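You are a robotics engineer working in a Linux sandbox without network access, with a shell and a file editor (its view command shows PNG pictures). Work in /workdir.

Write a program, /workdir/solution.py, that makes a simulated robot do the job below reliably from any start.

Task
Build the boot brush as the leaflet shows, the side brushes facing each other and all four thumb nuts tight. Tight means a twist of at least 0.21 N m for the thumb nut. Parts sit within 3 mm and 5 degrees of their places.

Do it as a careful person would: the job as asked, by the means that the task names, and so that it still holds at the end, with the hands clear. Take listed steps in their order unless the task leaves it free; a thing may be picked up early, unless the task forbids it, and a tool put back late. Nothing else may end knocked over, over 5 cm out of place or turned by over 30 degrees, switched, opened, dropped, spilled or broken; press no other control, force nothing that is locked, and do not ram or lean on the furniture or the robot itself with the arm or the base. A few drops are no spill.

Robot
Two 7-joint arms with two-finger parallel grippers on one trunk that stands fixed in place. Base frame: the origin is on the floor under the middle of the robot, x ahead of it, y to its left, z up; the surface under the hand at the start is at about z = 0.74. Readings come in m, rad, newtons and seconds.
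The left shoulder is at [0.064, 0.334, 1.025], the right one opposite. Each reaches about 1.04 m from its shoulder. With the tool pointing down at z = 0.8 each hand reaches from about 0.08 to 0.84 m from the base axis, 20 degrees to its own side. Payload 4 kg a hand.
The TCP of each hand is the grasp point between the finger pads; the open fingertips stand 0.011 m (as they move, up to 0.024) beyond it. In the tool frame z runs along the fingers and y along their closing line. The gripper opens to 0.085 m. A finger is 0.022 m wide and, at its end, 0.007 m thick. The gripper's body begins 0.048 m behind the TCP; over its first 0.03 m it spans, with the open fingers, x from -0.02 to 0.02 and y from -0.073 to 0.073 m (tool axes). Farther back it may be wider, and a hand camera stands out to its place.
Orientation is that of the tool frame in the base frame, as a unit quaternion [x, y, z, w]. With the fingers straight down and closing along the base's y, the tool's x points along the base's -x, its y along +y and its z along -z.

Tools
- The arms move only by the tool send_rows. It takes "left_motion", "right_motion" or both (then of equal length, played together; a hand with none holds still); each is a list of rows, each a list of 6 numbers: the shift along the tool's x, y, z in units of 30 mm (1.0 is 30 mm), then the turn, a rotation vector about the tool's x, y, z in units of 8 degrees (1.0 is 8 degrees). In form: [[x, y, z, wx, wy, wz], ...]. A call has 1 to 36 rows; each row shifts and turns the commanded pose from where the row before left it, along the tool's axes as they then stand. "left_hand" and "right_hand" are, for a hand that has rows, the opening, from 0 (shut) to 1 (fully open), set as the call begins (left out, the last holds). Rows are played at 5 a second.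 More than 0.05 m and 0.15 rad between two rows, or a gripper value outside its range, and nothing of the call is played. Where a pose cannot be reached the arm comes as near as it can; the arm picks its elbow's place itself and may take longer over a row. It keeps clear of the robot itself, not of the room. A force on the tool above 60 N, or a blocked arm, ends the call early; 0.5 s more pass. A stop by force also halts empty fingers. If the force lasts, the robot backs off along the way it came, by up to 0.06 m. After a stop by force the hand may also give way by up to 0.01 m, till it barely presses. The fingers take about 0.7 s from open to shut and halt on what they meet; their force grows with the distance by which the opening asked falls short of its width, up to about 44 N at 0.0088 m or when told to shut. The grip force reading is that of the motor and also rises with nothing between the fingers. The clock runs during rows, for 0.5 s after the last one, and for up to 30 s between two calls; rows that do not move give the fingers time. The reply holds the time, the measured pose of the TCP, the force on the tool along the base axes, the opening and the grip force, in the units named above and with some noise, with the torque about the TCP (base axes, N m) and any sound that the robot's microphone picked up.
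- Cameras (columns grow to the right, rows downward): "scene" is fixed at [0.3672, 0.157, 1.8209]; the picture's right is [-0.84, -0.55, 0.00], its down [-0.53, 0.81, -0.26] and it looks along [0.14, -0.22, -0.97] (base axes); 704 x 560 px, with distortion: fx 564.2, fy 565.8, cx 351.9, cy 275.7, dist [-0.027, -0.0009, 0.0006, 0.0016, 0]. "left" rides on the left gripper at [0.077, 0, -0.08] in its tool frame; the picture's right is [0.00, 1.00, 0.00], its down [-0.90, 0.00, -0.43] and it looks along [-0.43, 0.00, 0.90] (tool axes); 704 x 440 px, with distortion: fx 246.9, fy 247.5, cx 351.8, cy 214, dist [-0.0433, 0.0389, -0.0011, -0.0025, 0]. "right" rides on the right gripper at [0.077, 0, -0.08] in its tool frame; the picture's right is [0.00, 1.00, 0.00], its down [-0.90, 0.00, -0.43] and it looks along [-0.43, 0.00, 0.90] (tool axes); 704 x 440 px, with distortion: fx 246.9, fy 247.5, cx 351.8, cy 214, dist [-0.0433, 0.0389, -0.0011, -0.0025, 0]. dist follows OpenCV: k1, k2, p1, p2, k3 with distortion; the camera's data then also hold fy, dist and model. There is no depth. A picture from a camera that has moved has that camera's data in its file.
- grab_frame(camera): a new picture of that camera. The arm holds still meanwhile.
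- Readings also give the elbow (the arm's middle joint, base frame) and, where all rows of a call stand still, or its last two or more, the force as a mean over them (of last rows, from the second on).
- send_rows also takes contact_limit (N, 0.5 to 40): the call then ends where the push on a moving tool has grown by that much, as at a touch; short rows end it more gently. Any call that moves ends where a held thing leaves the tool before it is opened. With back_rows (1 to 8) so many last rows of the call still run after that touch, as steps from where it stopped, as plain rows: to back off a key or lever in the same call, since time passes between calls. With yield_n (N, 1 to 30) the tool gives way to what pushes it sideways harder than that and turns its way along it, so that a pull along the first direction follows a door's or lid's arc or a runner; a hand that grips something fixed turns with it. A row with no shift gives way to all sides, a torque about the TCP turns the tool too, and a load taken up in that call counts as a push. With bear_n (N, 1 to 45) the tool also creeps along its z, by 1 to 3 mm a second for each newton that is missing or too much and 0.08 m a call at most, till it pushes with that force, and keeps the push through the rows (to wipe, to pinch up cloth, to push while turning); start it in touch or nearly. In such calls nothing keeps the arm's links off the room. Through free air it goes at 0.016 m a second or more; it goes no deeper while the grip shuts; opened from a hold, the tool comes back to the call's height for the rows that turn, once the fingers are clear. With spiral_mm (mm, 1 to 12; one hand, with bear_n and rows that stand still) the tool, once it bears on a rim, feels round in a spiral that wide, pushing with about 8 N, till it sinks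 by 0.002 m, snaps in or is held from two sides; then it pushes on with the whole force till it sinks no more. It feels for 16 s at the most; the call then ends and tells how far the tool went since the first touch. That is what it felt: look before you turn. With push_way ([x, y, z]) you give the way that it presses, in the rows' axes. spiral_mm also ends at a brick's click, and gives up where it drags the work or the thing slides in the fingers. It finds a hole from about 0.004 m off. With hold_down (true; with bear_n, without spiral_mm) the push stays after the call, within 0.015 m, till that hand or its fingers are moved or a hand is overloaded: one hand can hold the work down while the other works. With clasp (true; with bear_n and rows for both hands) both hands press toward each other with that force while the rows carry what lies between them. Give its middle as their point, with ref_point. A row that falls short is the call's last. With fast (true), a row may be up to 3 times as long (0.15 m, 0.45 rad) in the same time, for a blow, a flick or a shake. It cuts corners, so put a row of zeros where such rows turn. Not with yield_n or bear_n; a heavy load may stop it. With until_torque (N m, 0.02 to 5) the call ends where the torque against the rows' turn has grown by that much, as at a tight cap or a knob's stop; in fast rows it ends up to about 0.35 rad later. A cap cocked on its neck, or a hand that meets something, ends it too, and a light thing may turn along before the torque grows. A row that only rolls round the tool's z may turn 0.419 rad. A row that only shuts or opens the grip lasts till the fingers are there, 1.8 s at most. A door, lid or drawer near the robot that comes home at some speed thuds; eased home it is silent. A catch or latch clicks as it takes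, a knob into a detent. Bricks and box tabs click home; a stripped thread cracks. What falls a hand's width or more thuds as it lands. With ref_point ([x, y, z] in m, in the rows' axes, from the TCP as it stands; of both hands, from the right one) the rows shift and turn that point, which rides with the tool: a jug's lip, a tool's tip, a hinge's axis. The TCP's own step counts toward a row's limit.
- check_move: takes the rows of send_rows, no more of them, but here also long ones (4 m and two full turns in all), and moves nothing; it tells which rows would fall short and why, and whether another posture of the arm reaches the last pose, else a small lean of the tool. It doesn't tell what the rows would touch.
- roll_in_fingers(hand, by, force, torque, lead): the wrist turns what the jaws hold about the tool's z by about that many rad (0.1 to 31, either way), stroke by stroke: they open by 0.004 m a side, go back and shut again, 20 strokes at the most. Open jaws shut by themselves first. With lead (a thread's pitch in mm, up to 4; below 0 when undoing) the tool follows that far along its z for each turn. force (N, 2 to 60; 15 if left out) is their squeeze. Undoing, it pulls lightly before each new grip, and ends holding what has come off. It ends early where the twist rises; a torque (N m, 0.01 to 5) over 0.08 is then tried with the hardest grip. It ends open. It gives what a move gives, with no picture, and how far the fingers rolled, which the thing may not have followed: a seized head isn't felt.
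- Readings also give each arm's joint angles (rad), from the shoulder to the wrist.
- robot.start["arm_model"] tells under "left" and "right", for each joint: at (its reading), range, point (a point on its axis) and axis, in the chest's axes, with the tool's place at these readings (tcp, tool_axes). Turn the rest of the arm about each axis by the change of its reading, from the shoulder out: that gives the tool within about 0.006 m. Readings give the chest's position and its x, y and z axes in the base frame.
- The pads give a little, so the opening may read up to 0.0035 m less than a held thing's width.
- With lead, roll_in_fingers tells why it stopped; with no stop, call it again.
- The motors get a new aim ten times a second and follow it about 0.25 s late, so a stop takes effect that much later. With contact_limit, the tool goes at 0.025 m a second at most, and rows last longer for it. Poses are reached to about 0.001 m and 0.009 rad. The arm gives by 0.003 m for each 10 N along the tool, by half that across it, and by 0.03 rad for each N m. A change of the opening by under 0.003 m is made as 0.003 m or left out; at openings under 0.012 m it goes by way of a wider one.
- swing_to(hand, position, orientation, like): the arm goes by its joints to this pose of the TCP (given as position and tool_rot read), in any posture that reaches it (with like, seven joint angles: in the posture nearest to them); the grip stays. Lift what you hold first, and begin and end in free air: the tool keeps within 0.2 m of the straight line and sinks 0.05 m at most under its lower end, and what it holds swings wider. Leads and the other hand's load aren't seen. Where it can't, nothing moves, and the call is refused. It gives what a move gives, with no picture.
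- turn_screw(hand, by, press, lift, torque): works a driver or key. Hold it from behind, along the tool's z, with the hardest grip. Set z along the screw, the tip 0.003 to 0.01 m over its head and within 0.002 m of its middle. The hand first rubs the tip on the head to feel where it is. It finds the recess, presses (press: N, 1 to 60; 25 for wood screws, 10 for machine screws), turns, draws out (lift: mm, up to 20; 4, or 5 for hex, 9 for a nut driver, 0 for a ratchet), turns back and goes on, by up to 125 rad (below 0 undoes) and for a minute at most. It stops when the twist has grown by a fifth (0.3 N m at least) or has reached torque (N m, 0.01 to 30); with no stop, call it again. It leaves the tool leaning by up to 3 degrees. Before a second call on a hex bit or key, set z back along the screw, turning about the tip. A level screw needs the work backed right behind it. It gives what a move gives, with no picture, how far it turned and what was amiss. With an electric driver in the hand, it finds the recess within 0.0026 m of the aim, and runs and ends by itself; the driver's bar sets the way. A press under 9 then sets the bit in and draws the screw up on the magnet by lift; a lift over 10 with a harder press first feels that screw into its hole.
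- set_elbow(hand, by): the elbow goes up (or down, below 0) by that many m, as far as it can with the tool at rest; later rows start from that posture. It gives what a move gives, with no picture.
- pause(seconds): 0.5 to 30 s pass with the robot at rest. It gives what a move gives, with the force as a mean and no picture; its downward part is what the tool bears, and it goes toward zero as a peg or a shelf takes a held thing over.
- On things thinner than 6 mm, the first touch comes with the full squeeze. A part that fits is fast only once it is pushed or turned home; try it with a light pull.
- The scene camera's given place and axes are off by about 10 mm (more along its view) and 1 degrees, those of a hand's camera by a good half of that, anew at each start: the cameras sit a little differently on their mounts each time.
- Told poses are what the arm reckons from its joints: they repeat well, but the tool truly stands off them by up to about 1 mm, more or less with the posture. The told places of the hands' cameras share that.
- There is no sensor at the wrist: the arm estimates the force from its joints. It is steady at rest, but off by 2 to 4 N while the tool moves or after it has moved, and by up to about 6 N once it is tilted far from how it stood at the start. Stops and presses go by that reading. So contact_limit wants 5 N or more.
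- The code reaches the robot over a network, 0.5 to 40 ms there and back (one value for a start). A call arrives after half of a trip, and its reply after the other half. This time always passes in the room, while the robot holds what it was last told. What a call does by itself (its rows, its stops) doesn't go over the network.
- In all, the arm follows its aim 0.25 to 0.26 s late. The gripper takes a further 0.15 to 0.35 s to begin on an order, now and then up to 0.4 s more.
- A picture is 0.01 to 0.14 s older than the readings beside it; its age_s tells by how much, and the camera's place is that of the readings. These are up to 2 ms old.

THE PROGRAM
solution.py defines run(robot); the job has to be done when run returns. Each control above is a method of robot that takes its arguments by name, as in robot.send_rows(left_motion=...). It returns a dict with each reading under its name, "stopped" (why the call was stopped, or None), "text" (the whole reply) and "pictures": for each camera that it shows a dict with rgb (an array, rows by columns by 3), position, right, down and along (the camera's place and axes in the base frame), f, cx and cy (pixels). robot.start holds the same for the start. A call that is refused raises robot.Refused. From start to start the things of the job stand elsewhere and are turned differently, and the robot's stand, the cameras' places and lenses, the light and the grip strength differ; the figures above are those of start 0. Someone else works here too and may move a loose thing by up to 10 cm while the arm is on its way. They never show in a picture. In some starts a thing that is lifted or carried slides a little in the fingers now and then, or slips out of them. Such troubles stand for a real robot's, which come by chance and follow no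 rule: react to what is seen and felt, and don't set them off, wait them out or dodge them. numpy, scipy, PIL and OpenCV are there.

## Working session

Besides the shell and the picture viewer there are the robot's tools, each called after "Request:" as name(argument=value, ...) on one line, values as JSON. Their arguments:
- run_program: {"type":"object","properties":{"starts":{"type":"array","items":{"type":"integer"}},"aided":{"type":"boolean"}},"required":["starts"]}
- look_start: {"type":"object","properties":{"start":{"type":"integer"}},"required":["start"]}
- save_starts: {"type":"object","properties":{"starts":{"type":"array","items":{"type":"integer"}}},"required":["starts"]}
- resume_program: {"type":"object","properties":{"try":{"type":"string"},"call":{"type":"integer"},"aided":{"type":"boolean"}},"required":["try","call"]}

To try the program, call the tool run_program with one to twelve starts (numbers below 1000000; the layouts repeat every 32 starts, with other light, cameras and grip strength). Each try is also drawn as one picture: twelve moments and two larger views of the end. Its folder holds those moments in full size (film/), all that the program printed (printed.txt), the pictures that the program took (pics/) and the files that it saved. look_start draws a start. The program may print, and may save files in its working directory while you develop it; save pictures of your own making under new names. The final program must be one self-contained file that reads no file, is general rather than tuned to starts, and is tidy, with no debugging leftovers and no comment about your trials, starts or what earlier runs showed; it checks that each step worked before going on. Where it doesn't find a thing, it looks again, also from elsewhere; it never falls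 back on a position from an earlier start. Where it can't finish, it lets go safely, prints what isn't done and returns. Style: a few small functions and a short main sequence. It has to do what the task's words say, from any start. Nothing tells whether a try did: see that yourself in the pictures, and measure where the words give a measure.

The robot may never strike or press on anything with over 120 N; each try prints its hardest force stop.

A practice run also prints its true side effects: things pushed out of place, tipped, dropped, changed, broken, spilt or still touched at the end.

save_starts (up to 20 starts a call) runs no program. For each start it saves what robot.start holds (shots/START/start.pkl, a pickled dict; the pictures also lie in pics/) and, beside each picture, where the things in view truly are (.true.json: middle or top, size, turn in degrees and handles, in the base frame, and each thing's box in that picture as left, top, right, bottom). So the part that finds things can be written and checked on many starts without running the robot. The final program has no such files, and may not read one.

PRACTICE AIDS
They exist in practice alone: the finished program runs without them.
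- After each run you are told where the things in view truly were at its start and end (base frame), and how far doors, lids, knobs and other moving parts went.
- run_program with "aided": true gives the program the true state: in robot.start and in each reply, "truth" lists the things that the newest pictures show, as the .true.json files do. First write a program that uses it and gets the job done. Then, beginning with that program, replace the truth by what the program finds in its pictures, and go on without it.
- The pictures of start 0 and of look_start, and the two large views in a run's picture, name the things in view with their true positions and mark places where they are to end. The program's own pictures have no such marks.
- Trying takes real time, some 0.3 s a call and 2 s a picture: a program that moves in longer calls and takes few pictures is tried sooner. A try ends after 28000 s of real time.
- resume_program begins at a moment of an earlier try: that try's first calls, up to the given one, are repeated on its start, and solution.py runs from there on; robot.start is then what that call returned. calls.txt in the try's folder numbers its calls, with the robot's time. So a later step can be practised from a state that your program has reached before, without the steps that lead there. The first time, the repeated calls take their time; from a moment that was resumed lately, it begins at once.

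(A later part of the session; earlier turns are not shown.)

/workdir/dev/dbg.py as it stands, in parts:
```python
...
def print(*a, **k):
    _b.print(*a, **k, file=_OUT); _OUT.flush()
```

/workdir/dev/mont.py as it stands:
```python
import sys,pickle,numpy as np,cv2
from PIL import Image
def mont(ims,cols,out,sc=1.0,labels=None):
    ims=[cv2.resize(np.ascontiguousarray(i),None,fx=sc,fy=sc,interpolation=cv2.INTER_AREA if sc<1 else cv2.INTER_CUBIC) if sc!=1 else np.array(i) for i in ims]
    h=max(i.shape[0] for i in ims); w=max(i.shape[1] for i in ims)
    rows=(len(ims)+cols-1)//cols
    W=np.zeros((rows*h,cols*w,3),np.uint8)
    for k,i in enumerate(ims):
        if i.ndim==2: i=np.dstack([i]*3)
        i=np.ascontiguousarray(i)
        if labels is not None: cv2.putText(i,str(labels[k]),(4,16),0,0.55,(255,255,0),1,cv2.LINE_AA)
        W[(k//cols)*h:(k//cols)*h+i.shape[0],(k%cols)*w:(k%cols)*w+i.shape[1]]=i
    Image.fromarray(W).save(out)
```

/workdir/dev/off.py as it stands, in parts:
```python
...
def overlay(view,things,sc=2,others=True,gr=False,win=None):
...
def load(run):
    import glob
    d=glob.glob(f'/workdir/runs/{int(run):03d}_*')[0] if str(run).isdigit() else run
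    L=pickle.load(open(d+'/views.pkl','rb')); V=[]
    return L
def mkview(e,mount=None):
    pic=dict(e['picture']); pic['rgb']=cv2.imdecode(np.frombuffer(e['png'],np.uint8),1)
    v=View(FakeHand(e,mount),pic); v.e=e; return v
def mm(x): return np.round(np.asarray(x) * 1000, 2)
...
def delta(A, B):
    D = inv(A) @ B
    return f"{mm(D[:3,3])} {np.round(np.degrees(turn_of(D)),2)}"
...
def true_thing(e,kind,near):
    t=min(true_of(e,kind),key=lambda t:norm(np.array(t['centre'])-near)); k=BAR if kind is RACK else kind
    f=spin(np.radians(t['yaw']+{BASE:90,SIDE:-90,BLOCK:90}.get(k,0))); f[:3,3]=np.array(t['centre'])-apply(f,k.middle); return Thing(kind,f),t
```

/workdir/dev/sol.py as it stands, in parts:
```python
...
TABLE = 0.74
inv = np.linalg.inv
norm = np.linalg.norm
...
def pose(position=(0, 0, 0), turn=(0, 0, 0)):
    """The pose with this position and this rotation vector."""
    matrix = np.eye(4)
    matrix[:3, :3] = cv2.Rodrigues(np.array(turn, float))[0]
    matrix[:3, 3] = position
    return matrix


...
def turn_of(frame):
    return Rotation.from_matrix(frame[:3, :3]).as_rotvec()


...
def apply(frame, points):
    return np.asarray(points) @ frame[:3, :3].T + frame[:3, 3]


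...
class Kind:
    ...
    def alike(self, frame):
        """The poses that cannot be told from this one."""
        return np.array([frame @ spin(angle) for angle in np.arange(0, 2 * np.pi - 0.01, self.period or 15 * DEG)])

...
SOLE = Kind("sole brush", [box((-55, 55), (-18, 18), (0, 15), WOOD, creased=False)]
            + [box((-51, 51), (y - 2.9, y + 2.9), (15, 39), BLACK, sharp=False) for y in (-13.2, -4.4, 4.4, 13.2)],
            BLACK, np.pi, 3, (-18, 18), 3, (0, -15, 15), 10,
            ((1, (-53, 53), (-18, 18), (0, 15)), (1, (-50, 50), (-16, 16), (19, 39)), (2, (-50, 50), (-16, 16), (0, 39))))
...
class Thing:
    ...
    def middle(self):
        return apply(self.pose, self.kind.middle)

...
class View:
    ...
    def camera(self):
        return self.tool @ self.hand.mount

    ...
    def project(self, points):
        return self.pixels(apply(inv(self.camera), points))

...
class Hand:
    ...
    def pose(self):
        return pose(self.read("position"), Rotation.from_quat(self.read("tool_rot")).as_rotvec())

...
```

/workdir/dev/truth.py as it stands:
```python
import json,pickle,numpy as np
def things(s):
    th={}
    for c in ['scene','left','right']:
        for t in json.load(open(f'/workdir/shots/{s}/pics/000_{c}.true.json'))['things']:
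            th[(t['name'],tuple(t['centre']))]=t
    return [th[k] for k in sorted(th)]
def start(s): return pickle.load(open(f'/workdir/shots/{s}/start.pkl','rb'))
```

View /workdir/dev/o.png

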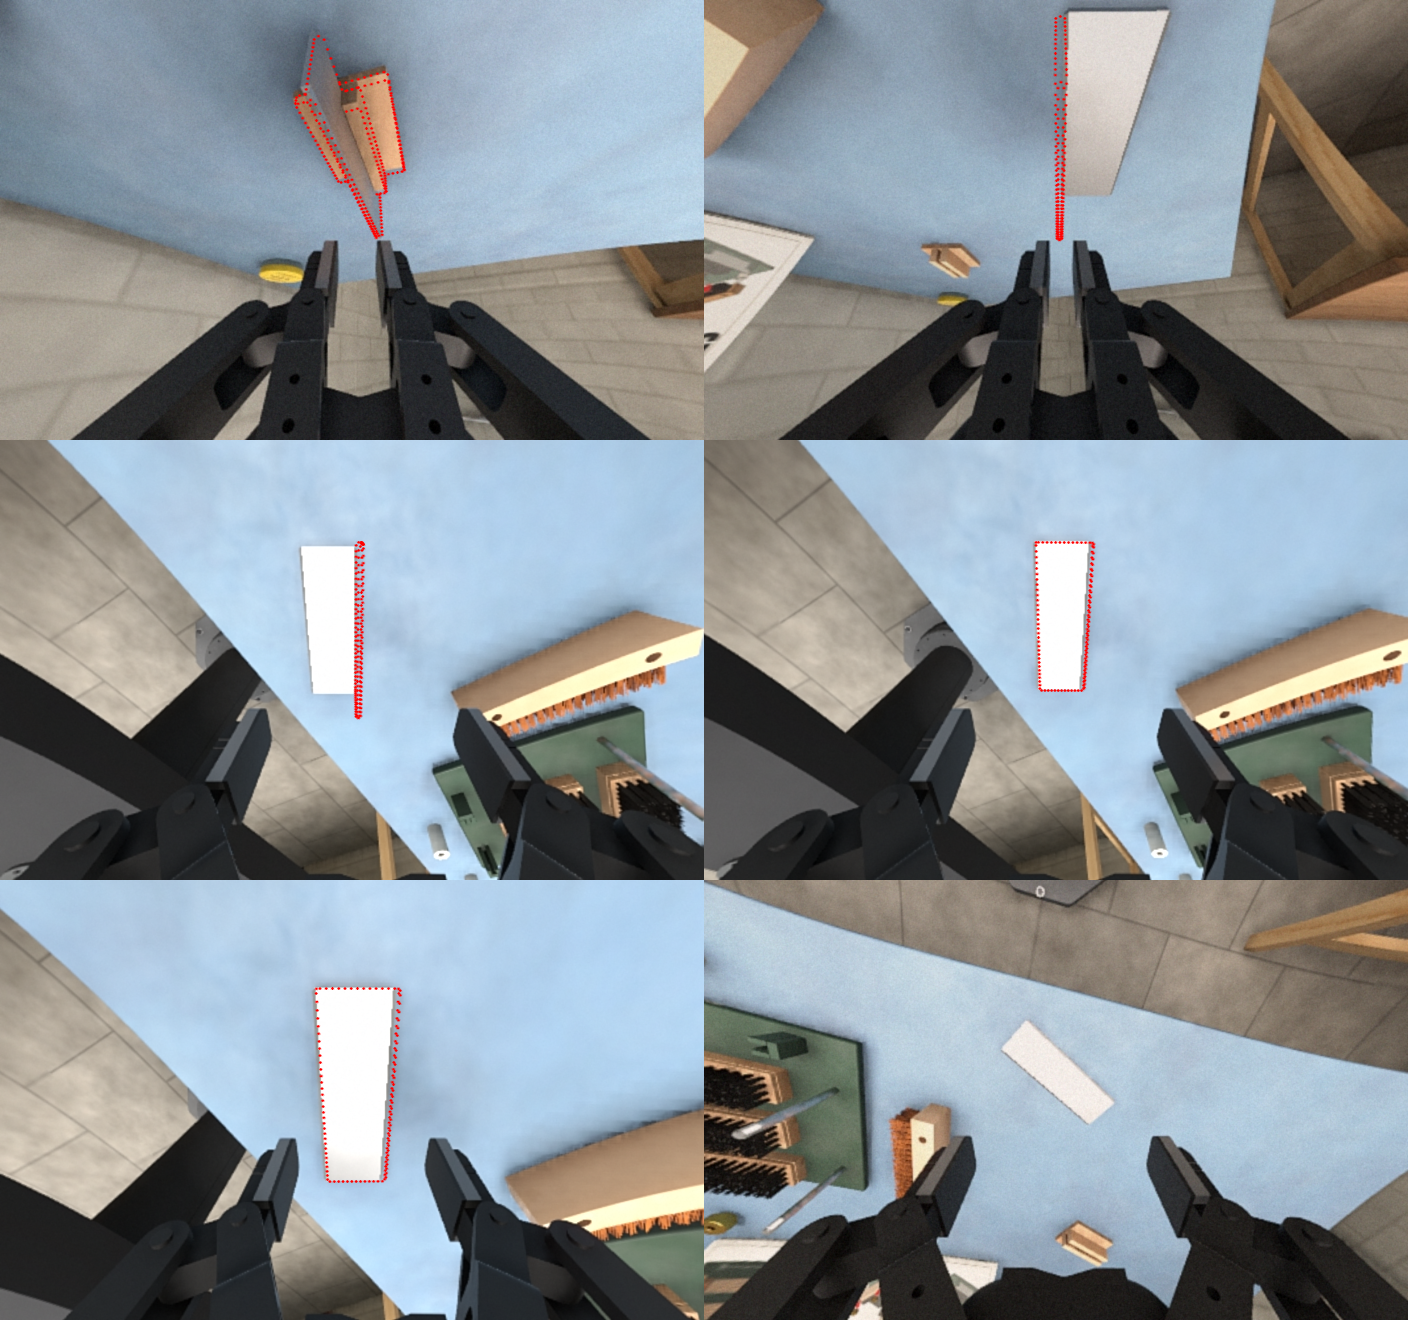

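```bash
cd /workdir; grep -n -E "^Setback|^Not|^END" runs/024_start258/log.txt | head; n=$(grep -n "^Setback" runs/024_start258/log.txt | head -1 | cut -d: -f1); sed -n "$((n-12)),$((n+75))p" runs/024_start258/log.txt | cut -c1-230
```

```text
118:Setback: the sole brush slipped out of the fingers.
165:Setback: the sole brush is not where it should be.
190:Setback: the sole brush is not where it should be.
541:Setback: the base is not where it was.
560:Setback: the base is not where it was.
624:Setback: a thumb nut is out of reach.
631:Setback: a thumb nut is out of reach.
638:Setback: a thumb nut is out of reach.
645:Setback: a thumb nut is out of reach.
652:Setback: a thumb nut is out of reach.
  observe [v28 cpu0.1] 12
  shows [v28 cpu0.0] True sole brush edges 0.74 [-0.03  0.1  -0.01] [ 0.35 -0.27  0.06] true-est [-1.22 -0.34 -0.5 ] yaw -89.0 tilt 0
    #84 t191 l 5 {'left_hand': 0.612} p[436.1 456.7 882.1] w52.5 F[-0.8 -0.5 -0.7]     
    #85 t192 l 3 {'left_hand': 0.612} p[436.3 457.7 816.3] w52.5 F[-0.8 -1.2 -0.2]     
  observe [v29 cpu0.1] 12
  shows [v29 cpu0.0] True sole brush edges 0.7 [-0.12  0.82 -0.27] [0.9  1.49 0.8 ] true-est [-1.07 -2.46 -0.5 ] yaw -89.0 tilt 0
  approach [v29 cpu0.7] left sole brush at [436.07 459.46 740.  ] h89.76 s0.00 lean 0/0 off [ 0.   -0.   26.78] w36+8 goal [604.89  42.66 753.7 ] h-2.42 s0.00 cost 0.25 true-est [-1.07 -2.46 -0.5 ] yaw -89.0 tilt 0
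    #87 t194 l 2  p[436.  459.9 816.5] w52.5 F[-1.6 -2.2 -1.9]     
    #88 t196 l 3 {'contact_limit': 10} p[435.7 459.1 766.9] w52.5 F[-1.2 -2.1 -1.4]     
    #89 t198 l 5 {'left_hand': 0.0} p[435.7 459.1 766.9] w35.9 F[-1.3 -2.2 -1.4]     
    #90 t200 l 33  p[435.1 459.6 879.1] w0.0 F[-1.3 -1.2 -1.6] STOP stopped in row 5 (left hand): the held thing left the tool;     
  fit_part SETBACK the sole brush slipped out of the fingers
Setback: the sole brush slipped out of the fingers.
== recover
    #92 t202 l 2  p[435.5 459.4 899.5] w0.0 F[-1.6 -1.3 -1.6]     
    #93 t206 l 14 {'left_hand': 1.0} p[578.4 114.  939.4] w85.3 F[-0.9 -0.6  0.2]     
  place_base [v30 cpu0.1] True edges 0.87 [-0.2   0.04  0.  ] [ 0.    0.   -0.01]
  track_down sole brush [434.91 459.64 852.12] h-90.41 s0.41 at [435.05 459.61 871.62]
    #95 t209 l 13 {'left_hand': 1.0} p[417.6 434.6 917.9] w85.3 F[-1.3 -1.4 -1.1]     
    #97 t213 l 15 {'left_hand': 1.0} p[458.7 441.8 918. ] w85.3 F[ 1.6 -0.8 -1.1]     
    #99 t217 l 15 {'left_hand': 1.0} p[455.7 481.7 917.7] w85.3 F[-1.5 -1.9 -0.8]     
    #101 t220 l 15 {'left_hand': 1.0} p[414.6 480.7 917.9] w85.3 F[ 1.2 -0.3 -1.3]     
  place_base [v34 cpu0.1] False edges 0.56 [0. 0. 0.] [ 0.  0. -0.]
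  place_base [v34 cpu0.0] False edges 0.0 [0. 0. 0.] [ 0.  0. -0.]
  place_base [v34 cpu0.1] True edges 0.8 [-0.47  0.19  0.  ] [ 0.    0.   -0.12]
  locate [v34 cpu2.8] sole brush [462.  453.9 758. ] h84.51 s90.00 foot 0.0 upright False true-est [-0.41 -0.03  0.  ] yaw -96.0 tilt 93
  track_down [v34 cpu3.9] True fitted 2->2
== 2 sole brush
  choose_plan [v34 cpu0.6] left sole brush at [462.  453.9 758. ] h84.51 s90.00 lean 90/0 off [ 0.  16.4 19.5] w39+8 goal None cost 4.56
    #103 t227 l 10 {'left_hand': 1.0} p[480.9 452.6 881. ] w85.3 F[-0.7  0.  -0.9]     
  observe [v35 cpu0.1] 12 MOVED side brush [-6.82 -0.14 -0.01] [-0.    0.02 -0.21]
  shows [v35 cpu0.0] True sole brush edges 0.91 [0.05 0.35 0.12] [0.56 0.   0.39] true-est [-0.41 -0.03  0.  ] yaw -96.0 tilt 93
    #105 t229 l 5 {'left_hand': 0.647} p[480.9 452.5 881.2] w55.1 F[-0.7  0.  -0.8]     
    #106 t230 l 3 {'left_hand': 0.647} p[481.  452.1 824. ] w55.1 F[-1.2 -0.7 -1.1]     
  observe [v36 cpu0.0] 12
  shows [v36 cpu0.0] True sole brush edges 0.96 [-0.33  0.19 -0.06] [ 1.43 -0.05 -0.03] true-est [-0.41 -0.03  0.  ] yaw -96.0 tilt 93
  approach [v36 cpu1.0] left sole brush at [462.  453.9 758. ] h84.51 s90.00 lean 90/0 off [ 0.  16.4 19.5] w39+8 goal None cost 4.54 true-est [-0.41 -0.03  0.  ] yaw -96.0 tilt 93
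    #108 t232 l 2  p[482.  452.  824.1] w55.1 F[-0.7 -2.  -0.2]     
    #109 t235 l 3 {'contact_limit': 10} p[480.7 451.9 775.1] w55.1 F[ 0.4 -1.9  0.2]     
    #110 t236 l 5 {'left_hand': 0.0} p[480.7 451.9 775.1] w38.7 F[ 0.4 -1.8  0. ]     
  plan_meeting [v36 cpu0.1] [495.32  13.52 906.75] h8.10 s47.21 giver [500.76  11.6  931.57] h8.10 s134.88 taker [462.78 -11.82 934.28] h0.00 s134.88
    #111 t243 l 29  p[ 507.7   82.8 1002. ] w38.7 F[-0.5 -1.3 -0.9]     
    #112 t247 r 16 {'right_hand': 0.612} p[ 468.   -82.5 1004.6] w52.5 F[ 3.   0.9 -1.1]     
    #113 t249 l 7  p[500.7  11.3 932.2] w38.7 F[ 0.6 -2.2 -1.2]     
    #114 t250 r 3  p[464.7 -43.5 965.5] w52.5 F[ 2.4 -0.3 -1.4]     
    #115 t253 r 3 {'contact_limit': 10} p[462.6 -11.9 934.2] w52.0 F[ 2.1  0.5 -0.2]     
    #116 t255 r 5 {'right_hand': 0.0} p[463.  -12.2 934.1] w35.9 F[0.8 0.5 0.1]     
    #117 t257 l 5 {'left_hand': 0.644} p[500.7  11.2 931.9] w54.9 F[ 0.3 -0.8 -0.9]     
    #118 t258 l 6  p[ 504.9   82.2 1002.7] w54.9 F[ 1.  -0.6 -0.7]     
    #119 t260 r 6  p[ 467.9  -82.7 1005.4] w35.9 F[-0.6  1.  -2. ]     
  resting_pose [v36 cpu0.1] [620. -80. 740.] h30.00 s0.00 can_stand True
    #120 t264 l 16  p[ 481.   529.3 1051.2] w54.9 F[-0.7 -1.  -1.9]     
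    #121 t268 r 16  p[ 584.3 -100.8  798.2] w35.9 F[-1.2  0.3 -1.1]     
    #122 t271 r 15 {'contact_limit': 7} p[ 585.6 -100.5  767.8] w35.9 F[ 0.6  2.3 -1.4] STOP stopped in row 14 (right hand): the force on the tool change    
    #124 t274 r 5 {'right_hand': 0.516} p[ 585.6 -100.5  767.8] w43.7 F[ 0.5  2.2 -1.5]     
    #125 t276 r 7  p[ 584.9 -101.1  818.2] w43.7 F[-0.6 -0.4 -2.3]     
  observe [v37 cpu0.1] 12
  shows [v37 cpu0.0] False sole brush edges 0.0 [0. 0. 0.] [0. 0. 0.] true-est [ 1.  -0.  -0.5] yaw -150.0 tilt 0
  fit_part SETBACK the sole brush is not where it should be
Setback: the sole brush is not where it should be.
== recover
    #127 t278 r 3  p[ 584.7 -100.9  882.5] w43.7 F[ 0.6  0.7 -1.7]     
    #128 t282 r 17  p[ 481.6 -530.1 1049.9] w43.7 F[ 0.7  3.6 -0.3]     
    #129 t288 l 26 {'left_hand': 1.0} p[579.6 115.1 940.2] w84.8 F[-1.1 -0.3 -2. ]     
  place_base [v38 cpu0.1] True edges 0.89 [ 0.6  -0.35  0.  ] [0.   0.   0.12]
  track_down sole brush [620. -80. 740.] h30.00 s0.00 at [620.  -80.  759.5]
    #131 t294 l 26  p[ 480.6  530.6 1049.6] w84.8 F[-0.7 -2.   0.4]     
    #132 t300 r 26 {'right_hand': 1.0} p[589.5 -72.6 915.8] w84.8 F[ 1.9 -0.7  0.2]     
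    #134 t304 r 15 {'right_hand': 1.0} p[624.5 -51.3 917.8] w84.8 F[-2.   0.3 -0.4]     
    #136 t308 r 15 {'right_hand': 1.0} p[650.1 -81.7 918. ] w84.8 F[-0.5  1.  -0.8]     
    #138 t311 r 15 {'right_hand': 1.0} p[ 619.8 -110.5  918.5] w84.8 F[ 2.1  0.7 -3.7]     
  place_base [v42 cpu0.1] True edges 0.79 [-0.59  0.78  0.  ] [ 0.    0.   -0.03]
  locate [v42 cpu2.7] sole brush [621.88 -80.41 740.  ] h29.87 s0.00 foot 0.0 upright True true-est [-0.88  0.41 -0.5 ] yaw -150.0 tilt 0
  track_down [v42 cpu3.7] True fitted 2->2
== 2 sole brush
  choose_plan [v42 cpu0.1] right sole brush at [621.88 -80.41 740.  ] h29.87 s0.00 lean 0/0 off [-0.    0.   26.78] w36+8 goal [605.54  43.29 753.7 ] h177.55 s0.00 cost 0.27
    #140 t319 r 19 {'right_hand': 1.0} p[621.4 -80.4 881.1] w84.8 F[ 1.1 -0.6 -1.2]     
  observe [v43 cpu0.2] 12
  shows [v43 cpu0.0] True sole brush edges 0.81 [-0.24 -0.28 -0.11] [-0.82 -0.37  0.09] true-est [ 1.39  0.43 -0.5 ] yaw -150.0 tilt 0
    #142 t321 r 5 {'right_hand': 0.612} p[621.4 -80.4 881.3] w52.0 F[ 1.1 -0.5 -1.2]     
    #143 t322 r 3 {'right_hand': 0.612} p[619.8 -80.3 816.3] w52.0 F[ 1.8  0.8 -0.8]     
  observe [v44 cpu0.3] 12 GONE sole brush [619.61 -80.43 740.  ] h28.87 s0.00 NEW sole brush [681.45 -79.58 740.  ] h29.74 s0.00
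  approach SETBACK the sole brush is not where it should be
  fit_part SETBACK the sole brush is not where it should be
Setback: the sole brush is not where it should be.
== recover
    #145 t324 r 3  p[619.1 -80.8 881.3] w52.0 F[-0.5  2.7 -1.2]     
    #146 t328 r 17  p[ 480.  -529.4 1050.8] w52.0 F[-1.3  4.  -0.2]     
```

```bash
cd /workdir; ls dev/e*.py; cat dev/e8.py; cut -c1-200 runs/027_start256/log.txt | head -90
```

```text
dev/e1.py
dev/e2.py
dev/e3.py
dev/e4.py
dev/e5.py
dev/e6.py
dev/e7.py
dev/e8.py
dev/ex.py
dev/explib.py
def run(robot):
    try:
        bench,h=setup(robot); seat=SEATS[10][1]; base=bench.base.pose
        seat=min(NUT.alike(seat),key=lambda f:norm(turn_of(inv(base@f)@h.pose@h.load.pose)))
        for dx,dy in [(0,0),(0,1),(0,-1),(0,2),(0,-2),(1,0),(-1,0),(2,0),(-2,0),(0,3),(0,-3),(0,1.5),(0,-1.5),(1.5,0),(-1.5,0),(3,0),(-3,0),(0,0)]:
            h.move(raised(base@seat@inv(h.load.pose),16*MM))
            base=aim(bench,h,base,seat,BASE_FINE,(2.5,1.5))
            t0=base@seat@inv(h.load.pose); t=t0@pose((dx*MM,dy*MM,0))
            h.move(raised(t,10*MM)); 
            for k in range(3):
                h.move(raised(t,7*MM))
                if norm((h.pose[:2,3]-t[:2,3]))<.4*MM: break
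            a=mm((inv(t0)@h.pose)[:3,3])
            h.move(raised(t,-6*MM),stride=2*MM,contact_limit=8)
            print((dx,dy),'before',a,'at',mm((inv(t0)@h.pose)[:3,3]),'F',h.read('force'),'load',mm(h.load.pose[:3,3]),'seat',mm((base@seat)[:3,3]),'z',mm(h.pose[2,3]),h.reading['text'][-60:] if 'ound' in h.reading['text'] else '')
            s=h.move(raised(h.pose,8*MM),stride=2*MM,contact_limit=8)
            if s: print('   lift stopped',s,h.read('force'))
    except Exception: print(_tb.format_exc())
    dump()
(0, 0) before [-0.46 -0.15 -7.42] at [-0.8  -0.04  0.18] F [-4.2  0.6  0.5] load [ 0.4   0.27 28.63] seat [ 454.43 -204.97  836.35] z 864.8 
(0, 1) before [ 0.12  0.91 -6.63] at [-0.75  0.34 -0.03] F [-3.6  2.9 -0.3] load [ 0.28  0.18 28.69] seat [ 454.13 -204.89  836.18] z 864.9 
   lift stopped stopped in row 4 (right hand): the force on the tool changed by as much as was asked; the commanded pose now lies on the row's line, as far along as the tool got [-1.   1.2 -1.4]
(0, -1) before [-0.4  -0.73 -6.94] at [-0.12  0.16  0.46] F [-2.6 -2.3 -0.1] load [ 0.19  0.23 28.76] seat [ 453.89 -205.13  836.3 ] z 864.6 
(0, 2) before [-0.03  1.83 -7.06] at [-0.4   0.24  0.74] F [-2.9  2.5  0.4] load [-0.23  0.17 29.19] seat [ 453.8  -204.96  836.24] z 864.7 
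(0, -2) before [-0.01 -1.63 -6.9 ] at [ 0.45 -2.13 -3.5 ] F [-0.7  0.3 -0.5] load [-0.51  0.12 29.28] seat [ 454.03 -204.72  836.42] z 869.2 
(1, 0) before [ 0.85  0.18 -7.1 ] at [ 0.16 -0.26  0.7 ] F [-2.  -1.  -0.3] load [-0.42  0.16 29.15] seat [ 453.5  -205.56  836.26] z 864.7 
(-1, 0) before [-1.59 -0.14 -7.16] at [-1.21  0.45  0.94] F [-1.4  1.6 -0.2] load [-0.9   0.22 29.19] seat [ 454.04 -204.78  836.54] z 864.8 
   lift stopped stopped in row 4 (right hand): the force on the tool changed by as much as was asked; the commanded pose now lies on the row's line, as far along as the tool got [-1.1  0.7 -0.4]
(2, 0) before [ 2.17 -0.8  -5.77] at [ 2.09 -0.83 -3.37] F [-1.9  0.5 -2.2] load [-0.11  0.22 31.56] seat [ 454.34 -205.06  836.49] z 871.4 
(-2, 0) before [-2.37  0.15 -7.66] at [-0.76  0.06  0.93] F [1.6 3.4 0. ] load [-0.03  0.17 31.66] seat [ 453.96 -205.03  836.47] z 867.2 
   lift stopped stopped in row 4 (right hand): the force on the tool changed by as much as was asked; the commanded pose now lies on the row's line, as far along as the tool got [-0.7  1.7 -0.7]
(0, 3) before [ 0.34  2.72 -6.03] at [-0.13  0.79  0.17] F [-4.1  3.4 -0.4] load [ 0.85  0.17 30.86] seat [ 453.79 -204.88  836.3 ] z 867.0 
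   lift stopped stopped in row 4 (right hand): the force on the tool changed by as much as was asked; the commanded pose now lies on the row's line, as far along as the tool got [-3.5  3.9 -0.1]
(0, -3) before [-0.06 -2.95 -6.45] at [-0.06 -3.27 -3.95] F [-2.1  1.9 -1.1] load [ 0.46  0.19 31.22] seat [ 453.85 -204.64  836.44] z 871.6 
(0, 1.5) before [-0.29  1.77 -7.54] at [-0.15  0.62  0.46] F [-3.5  2.3  0.2] load [ 0.52  0.26 31.11] seat [ 453.86 -204.91  836.45] z 867.1 
   lift stopped stopped in row 4 (right hand): the force on the tool changed by as much as was asked; the commanded pose now lies on the row's line, as far along as the tool got [-2.7  1.5  0.4]
(0, -1.5) before [-0.32 -1.49 -7.08] at [-0.45 -0.63 -1.88] F [-0.5 -2.2 -0.1] load [ 0.41  0.11 31.3 ] seat [ 453.85 -205.25  836.42] z 869.6 
(1.5, 0) before [ 0.96  0.99 -7.36] at [ 1.29  0.23 -3.27] F [-0.7  0.6 -1.1] load [ 0.41  0.14 31.25] seat [ 454.04 -205.07  836.38] z 870.9 
(-1.5, 0) before [-2.05 -0.28 -6.88] at [-0.11  0.23 -0.08] F [ 0.7  0.8 -1.3] load [ 0.92  0.15 30.51] seat [ 453.74 -205.01  836.41] z 867.0 
(3, 0) before [ 2.89 -0.31 -6.73] at [ 3.24 -0.44 -3.83] F [-1.1  2.1 -1.1] load [ 0.58  0.13 31.17] seat [ 453.46 -204.99  836.41] z 871.4 
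(-3, 0) before [-3.1  -0.24 -6.06] at [-0.99  0.43  0.64] F [-0.9  1.5 -0.5] load [ 0.57  0.15 31.13] seat [ 453.81 -204.79  836.6 ] z 867.1 
(0, 0) before [-0.01 -0.07 -6.81] at [-0.42  0.28  0.2 ] F [-0.3  1.  -0.6] load [ 1.02  0.11 30.98] seat [ 454.12 -205.13  836.52] z 867.3 
   lift stopped stopped in row 4 (right hand): the force on the tool changed by as much as was asked; the commanded pose now lies on the row's line, as far along as the tool got [-1.7  1.  -0.9]
```

```bash
cd /workdir; cut -c1-200 runs/026_start256/log.txt | head -60;  grep -h -B3 -A12 "roll_in" runs/024_start259/log.txt | cut -c1-220 | head -40
```

```text
  c [0.3 0.  0. ] told-c [-0.4 -0.1  0. ] seen-c [-0.77  0.11 -0.57] [ 0.316  0.442  0.014  1.862 -0.003  0.838 -0.026]
  c [0.6 0.  0. ] told-c [-0.1 -0.9  0.9] seen-c [-0.02 -0.96  0.49] [ 0.314  0.44   0.014  1.861 -0.003  0.84  -0.024]
  c [0.9 0.  0. ] told-c [-0.5 -0.9  0.8] seen-c [-1.03 -0.76  0.45] [ 0.314  0.44   0.014  1.861 -0.003  0.84  -0.024]
  c [1.2 0.  0. ] told-c [-0.  -0.3  0.6] seen-c [-0.19 -0.51  0.31] [ 0.316  0.442  0.014  1.857 -0.003  0.841 -0.024]
  c [1.5 0.  0. ] told-c [-0.2 -0.3  0.7] seen-c [-0.91 -0.27  0.23] [ 0.316  0.442  0.014  1.857 -0.003  0.841 -0.024]
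  c [1.8 0.  0. ] told-c [-0.5 -0.3  0.7] seen-c [-1.23 -0.23  0.27] [ 0.316  0.442  0.014  1.857 -0.003  0.841 -0.024]
  c [1.5 0.  0. ] told-c [-0.2 -0.4  0.7] seen-c [-0.88 -0.37  0.27] [ 0.316  0.442  0.014  1.857 -0.003  0.841 -0.024]
  c [1.2 0.  0. ] told-c [ 0.1 -0.3  0.7] seen-c [-0.67 -0.28  0.21] [ 0.316  0.442  0.014  1.857 -0.003  0.841 -0.024]
  c [0.9 0.  0. ] told-c [ 0.4 -0.4  0.7] seen-c [ 0.08 -0.42  0.4 ] [ 0.316  0.442  0.014  1.857 -0.003  0.841 -0.024]
  c [0.6 0.  0. ] told-c [-0.1 -0.7  0.4] seen-c [-0.18 -1.15  0.27] [ 0.314  0.44   0.014  1.861 -0.003  0.84  -0.024]
  c [0.3 0.  0. ] told-c [ 0.1 -0.7  0.3] seen-c [ 0.12 -1.05  0.21] [ 0.314  0.442  0.014  1.861 -0.003  0.84  -0.024]
  c [0. 0. 0.] told-c [-0.2  0.2  0.1] seen-c [-0.52  0.37 -0.47] [ 0.318  0.44   0.014  1.862 -0.003  0.838 -0.026]
  c [0.  0.3 0. ] told-c [-0.1 -0.2  0.2] seen-c [ 0.04 -0.39 -0.2 ] [ 0.316  0.44   0.014  1.862 -0.003  0.838 -0.026]
  c [0.  0.6 0. ] told-c [-0.1 -0.5  0.2] seen-c [-0.37 -0.41 -0.46] [ 0.316  0.44   0.014  1.862 -0.003  0.838 -0.026]
  c [0.  0.9 0. ] told-c [-0.1 -0.8  0.2] seen-c [-0.59 -0.83 -0.29] [ 0.316  0.44   0.014  1.862 -0.003  0.838 -0.026]
  c [0.  1.2 0. ] told-c [-0.1 -1.1  0.2] seen-c [-0.09 -1.4   0.04] [ 0.316  0.44   0.014  1.862 -0.003  0.838 -0.026]
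  c [0.  1.5 0. ] told-c [ 0.3 -0.1 -0.2] seen-c [-0.55  0.14 -0.62] [ 0.319  0.443  0.014  1.861 -0.003  0.838 -0.03 ]
  c [0.  1.8 0. ] told-c [ 0.3 -0.4 -0.1] seen-c [-0.06 -0.46 -0.33] [ 0.319  0.442  0.014  1.861 -0.003  0.838 -0.03 ]
  c [0.  1.5 0. ] told-c [ 0.3 -0.1 -0.1] seen-c [-0.61  0.05 -0.56] [ 0.319  0.442  0.014  1.861 -0.003  0.838 -0.03 ]
  c [0.  1.2 0. ] told-c [ 0.3  0.2 -0.1] seen-c [-0.08  0.1  -0.22] [ 0.319  0.442  0.014  1.861 -0.003  0.838 -0.03 ]
  c [0.  0.9 0. ] told-c [-0.  -0.9  0.9] seen-c [-0.48 -0.78  0.22] [ 0.316  0.44   0.014  1.861 -0.003  0.84  -0.026]
  c [0.  0.6 0. ] told-c [-0.  -0.5  0.8] seen-c [-0.58 -0.35  0.19] [ 0.316  0.44   0.014  1.861 -0.003  0.84  -0.026]
  c [0.  0.3 0. ] told-c [-0.  -0.2  0.5] seen-c [-0.1  -0.3   0.03] [ 0.316  0.44   0.014  1.861 -0.003  0.84  -0.026]
  c [0. 0. 0.] told-c [-0.   0.1  0.6] seen-c [-0.66  0.11  0.16] [ 0.316  0.44   0.014  1.861 -0.003  0.84  -0.026]
  c [ 0.  0. -2.] told-c [-0.   0.1 -0. ] seen-c [-0.53 -0.11 -0.04] [ 0.316  0.443  0.014  1.864 -0.003  0.833 -0.026]
  c [ 0.  0. -4.] told-c [-0.2  0.1 -0.2] seen-c [-0.15  0.06 -0.62] [ 0.316  0.447  0.014  1.868 -0.003  0.826 -0.026]
  c [ 0.  0. -6.] told-c [-0.6 -0.4  0.4] seen-c [-1.09 -0.04 -0.43] [ 0.316  0.449  0.012  1.871 -0.003  0.82  -0.026]
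  c [ 0.  0. -8.] told-c [-0.6 -0.4  0.4] seen-c [-1.37 -0.06 -0.14] [ 0.316  0.452  0.012  1.874 -0.003  0.813 -0.026]
  c [  0.   0. -10.] told-c [-0.6 -0.4 -0.1] seen-c [ 0.   -1.63  1.3 ] [ 0.316  0.457  0.012  1.876 -0.003  0.808 -0.026]
  c [0. 0. 0.] told-c [-0.9 -0.4  0.6] seen-c [-1.02 -0.07 -0.07] [ 0.316  0.438  0.012  1.864 -0.003  0.838 -0.026]
  c [ 0.  0. -2.] told-c [-0.6 -0.1  0.6] seen-c [-0.72 -0.47  0.48] [ 0.316  0.442  0.012  1.866 -0.003  0.834 -0.026]
  c [ 0.  0. -4.] told-c [-0.7 -0.1  0.5] seen-c [-1.43 -0.29  0.22] [ 0.316  0.445  0.012  1.869 -0.003  0.827 -0.026]
  c [ 0.  0. -6.] told-c [-0.6 -0.2  0.4] seen-c [-0.61 -0.13 -0.1 ] [ 0.316  0.449  0.012  1.871 -0.003  0.82  -0.026]
  c [ 0.  0. -8.] told-c [-0.6 -0.1  0.2] seen-c [-0.81 -0.54  0.21] [ 0.316  0.454  0.012  1.874 -0.003  0.813 -0.026]
  c [  0.   0. -10.] told-c [-0.1 -0.2  0.6] seen-c [-0.84  0.08 -0.04] [ 0.316  0.456  0.012  1.874 -0.003  0.81  -0.026]
  refit_base [v71 cpu0.0] seat moved [0.05 0.05 0.07] [ 0.02 -0.01  0.02] edges 0.93
  nut_height [v71 cpu0.3] to go 7.4 edges 0.52 true-est [-0.52 -0.12  0.54] yaw -31.0 tilt 0
    #238 t481 r 22 {'contact_limit': 10} p[ 550.3 -149.8  865.3] w37.1 F[ 0.3  0.  -0.3]     
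    #239 t547 r roll_in_fingers {'by': 31, 'torque': 0.35, 'lead': 1.25} p[ 550.  -149.9  862.7] w44.5 F[ 0.2 -0.5  0.9]   17.977  
    #240 t608 r roll_in_fingers {'by': 31, 'torque': 0.35, 'lead': 1.25} p[ 550.3 -149.4  860.6] w44.5 F[0.2 0.3 0. ]   13.614  
    #241 t669 r roll_in_fingers {'by': 31, 'torque': 0.35, 'lead': 1.25} p[ 550.4 -149.6  859. ] w43.5 F[0.5 0.2 0.3] STOP the twist at the wrist rose to the torque asked for  7.261  
    #242 t670 r 3  p[ 550.8 -149.6  899.7] w43.5 F[ 1.1 -0.3 -0.1]     
  refit_base [v72 cpu0.0] seat moved [ 0.09  0.59 -0.66] [0.09 0.04 0.05] edges 0.89
  nut_height [v72 cpu0.2] to go -0.2 edges 0.83 true-est [-0.56 -0.66  0.89] yaw -47.0 tilt 0
== 11 thumb nut
  choose_plan [v72 cpu0.2] right thumb nut at [ 735.5  -232.32  740.  ] h0.00 s0.00 lean 0/0 off [-0.   0.  28.4] w30+8 goal [550.64  50.08 836.2 ] h179.95 s0.00 cost 0.07
    #244 t674 r 10 {'right_hand': 1.0} p[ 735.2 -233.   880.2] w85.1 F[-0.9 -1.2 -0.9]     
  observe [v73 cpu0.0] 4
  shows [v73 cpu0.0] True thumb nut edges 0.94 [-0.22  0.01 -0.67] [-0.25  0.01  0.  ] true-est [-0.23  0.31 -0.25] yaw 94.0 tilt 0
    #246 t676 r 5 {'right_hand': 0.541} p[ 734.9 -233.   879.8] w46.4 F[-0.8 -1.1 -0.9]     
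    #247 t678 r 6 {'right_hand': 0.541} p[ 735.5 -231.1  819.1] w46.4 F[ 0.8  0.4 -0.6]     
  observe [v74 cpu0.0] 4
  shows [v74 cpu0.0] True thumb nut edges 0.91 [-0.18  0.01 -0.78] [-0.07 -0.93  0.  ] true-est [-0.17  0.38 -0.25] yaw 94.0 tilt 0
--
  refit_base [v78 cpu0.0] seat moved [-0.1  -0.57 -0.17] [-0.06  0.01  0.02] edges 0.59
  nut_height [v78 cpu0.2] to go 8.2 edges 0.5 true-est [-0.47 -0.31  0.05] yaw 106.0 tilt 0
    #264 t703 r 5 {'contact_limit': 10} p[550.8  50.9 864.9] w37.1 F[-1.   0.3  1.3]     
    #265 t768 r roll_in_fingers {'by': 31, 'torque': 0.35, 'lead': 1.25} p[550.3  50.2 862.4] w45.1 F[0.4 0.5 1. ]   15.184  
    #266 t829 r roll_in_fingers {'by': 31, 'torque': 0.35, 'lead': 1.25} p[550.3  50.4 860.9] w44.8 F[-0.4  0.3  0.9]   12.566  
    #267 t898 r roll_in_fingers {'by': 31, 'torque': 0.35, 'lead': 1.25} p[550.1  49.9 858. ] w45.6 F[-0.1  0.8  0. ]   11.065  
    #268 t910 r roll_in_fingers {'by': 31, 'torque': 0.35, 'lead': 1.25} p[550.7  50.  858.2] w44.5 F[-0.1 -1.6  0.1] STOP the twist at the wrist rose to the torque asked for  0.035  
    #269 t912 r 3  p[550.6  49.9 898.3] w44.5 F[-0.5  0.   0.1]     
  refit_base [v79 cpu0.0] seat moved [-0.58 -0.9  -0.2 ] [-0.01 -0.01  0.12] edges 0.94
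  nut_height [v79 cpu0.2] to go 0.3 edges 0.83 true-est [ 0.01  0.04 -0.02] yaw 91.0 tilt 0
== 12 thumb nut
  choose_plan [v79 cpu0.1] right thumb nut at [ 470.55 -250.52  740.  ] h0.00 s0.00 lean 0/0 off [ 0.  -0.  28.4] w30+8 goal [ 670.23 -149.35  836.2 ] h14.90 s0.00 cost 0.01
    #271 t916 r 12 {'right_hand': 1.0} p[ 470.1 -250.   880.6] w85.1 F[-0.2 -0.2  0.6]     
  observe [v80 cpu0.0] 3
  shows [v80 cpu0.0] True thumb nut edges 0.97 [-0.13 -0.08 -0.64] [-0.38 -0.35  0.  ] true-est [-0.23  0.28 -0.25] yaw 38.0 tilt 0
    #273 t918 r 5 {'right_hand': 0.541} p[ 470.2 -249.9  880.6] w46.4 F[-0.2  0.   0.3]     
    #274 t920 r 6 {'right_hand': 0.541} p[ 470.5 -250.7  818.5] w46.4 F[-0.5  0.9  0.1]     
  observe [v81 cpu0.0] 3
  shows [v81 cpu0.0] True thumb nut edges 0.89 [-0.04 -0.04 -0.65] [ 0.28 -1.37  0.  ] true-est [-0.15  0.76 -0.25] yaw 38.0 tilt 0
--
  refit_base [v85 cpu0.0] seat moved [ 0.03 -0.03 -0.15] [-0.01  0.02 -0.03] edges 0.59
```

```bash
cd /workdir; cat > dev/t2.py <<'E'
import re,glob,numpy as np,collections
S=collections.defaultdict(list)
for f in sorted(glob.glob('/workdir/runs/024_*/log.txt')):
    k=0
    for l in open(f):
        if l.startswith('  choose_plan'): k=0
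        if l.startswith('  approach') or l.startswith('=='): k=99
        m=re.match(r"  shows \[v(\d+).*\] (True|False) (.*) edges ([\d.]+) .* true-est \[(.*?)\] yaw \S+ tilt (\d+)",l)
        if m and k<50:
            e=np.array(m[5].split(),float)
            if int(m[6])<10 and m[2]=='True': S[m[3],min(k,1)].append((np.hypot(*e[:2]),float(m[4]),f[-11:-8],int(m[1])))
            k+=1
for k in sorted(S):
    e=np.array([x[0] for x in S[k]]); ed=np.array([x[1] for x in S[k]])
    print(k,len(e),'med %.2f p90 %.2f max %.2f'%(np.median(e),np.percentile(e,90),e.max()),'edges min %.2f med %.2f'%(ed.min(),np.median(ed)),[(x[2],x[3],round(x[0],1)) for x in sorted(S[k])[-3:]])
E
python3 dev/t2.py
```

```text
('mud bar', 0) 15 med 0.48 p90 1.31 max 1.82 edges min 0.69 med 0.76 [('269', 37, np.float64(1.2)), ('257', 40, np.float64(1.4)), ('263', 34, np.float64(1.8))]
('mud bar', 1) 15 med 0.67 p90 1.35 max 3.56 edges min 0.66 med 0.74 [('269', 38, np.float64(1.2)), ('257', 41, np.float64(1.4)), ('280', 51, np.float64(3.6))]
('side brush', 0) 22 med 0.77 p90 1.36 max 2.77 edges min 0.93 med 1.00 [('264', 88, np.float64(1.4)), ('260', 59, np.float64(1.6)), ('262', 67, np.float64(2.8))]
('side brush', 1) 22 med 0.69 p90 1.29 max 1.41 edges min 0.93 med 1.00 [('262', 68, np.float64(1.3)), ('256', 57, np.float64(1.4)), ('259', 62, np.float64(1.4))]
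('sole brush', 0) 45 med 1.86 p90 2.81 max 3.89 edges min 0.59 med 0.78 [('262', 16, np.float64(3.0)), ('260', 26, np.float64(3.6)), ('262', 26, np.float64(3.9))]
('sole brush', 1) 47 med 2.23 p90 4.33 max 4.92 edges min 0.53 med 0.80 [('269', 33, np.float64(4.6)), ('260', 22, np.float64(4.7)), ('262', 17, np.float64(4.9))]
('spacer', 0) 46 med 0.72 p90 1.13 max 1.59 edges min 0.71 med 0.91 [('262', 39, np.float64(1.3)), ('262', 49, np.float64(1.5)), ('264', 66, np.float64(1.6))]
('spacer', 1) 46 med 0.58 p90 1.12 max 1.71 edges min 0.77 med 0.91 [('264', 79, np.float64(1.4)), ('262', 50, np.float64(1.6)), ('262', 63, np.float64(1.7))]
('thumb nut', 0) 71 med 0.64 p90 1.24 max 1.95 edges min 0.84 med 0.94 [('264', 125, np.float64(1.7)), ('262', 97, np.float64(1.7)), ('262', 77, np.float64(2.0))]
('thumb nut', 1) 71 med 0.61 p90 1.10 max 2.01 edges min 0.83 med 0.94 [('269', 114, np.float64(1.4)), ('262', 98, np.float64(1.5)), ('262', 78, np.float64(2.0))]
```

```bash
cd /workdir; cat > dev/t1.py <<'E'
from off import *
ims=[]
for r,k in ((262,16),(262,17),(260,22),(269,33),(260,26),(262,26)):
    L=pickle.load(open(f'/workdir/runs/024_start{r}/views.pkl','rb'))
    v=mkview(L[k]); s=L[k].get('shows')
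    est=Thing(SOLE,s['pose']); tr,t=true_thing(L[k],SOLE,est.middle); tr.pose[2,3]=TABLE
    print(r,k,delta(est.pose,min(SOLE.alike(tr.pose),key=lambda f:norm(turn_of(inv(f)@est.pose)))), 'cam in part',mm(apply(inv(est.pose),v.camera[:3,3])))
    c=v.project(est.middle[None])[0]
    ims.append(np.vstack([overlay(v,[x],3,win=(c,(150,330))) for x in (est,tr)]))
cv2.imwrite('/workdir/dev/o.png',np.hstack(ims)[...,::-1])
E
cd dev; python3 t1.py
```

```text
262 16 [ 1.76 -2.39  0.  ] [0.   0.   0.03] cam in part [ 76.    -2.81 220.62]
262 17 [ 1.59 -4.66  0.  ] [0.  0.  3.5] cam in part [ 76.37   0.4  155.19]
260 22 [-1.41 -4.47  0.  ] [ 0.    0.   -5.09] cam in part [-74.5   -2.37 143.54]
269 33 [-3.18  3.38  0.  ] [0.   0.   2.73] cam in part [-81.36   2.21 152.18]
260 26 [3.51 0.89 0.  ] [ 0.    0.   -1.07] cam in part [ 51.23   7.19 269.79]
262 26 [-2.73  2.77  0.  ] [ 0.    0.   -0.02] cam in part [-35.51   5.67 254.54]
```

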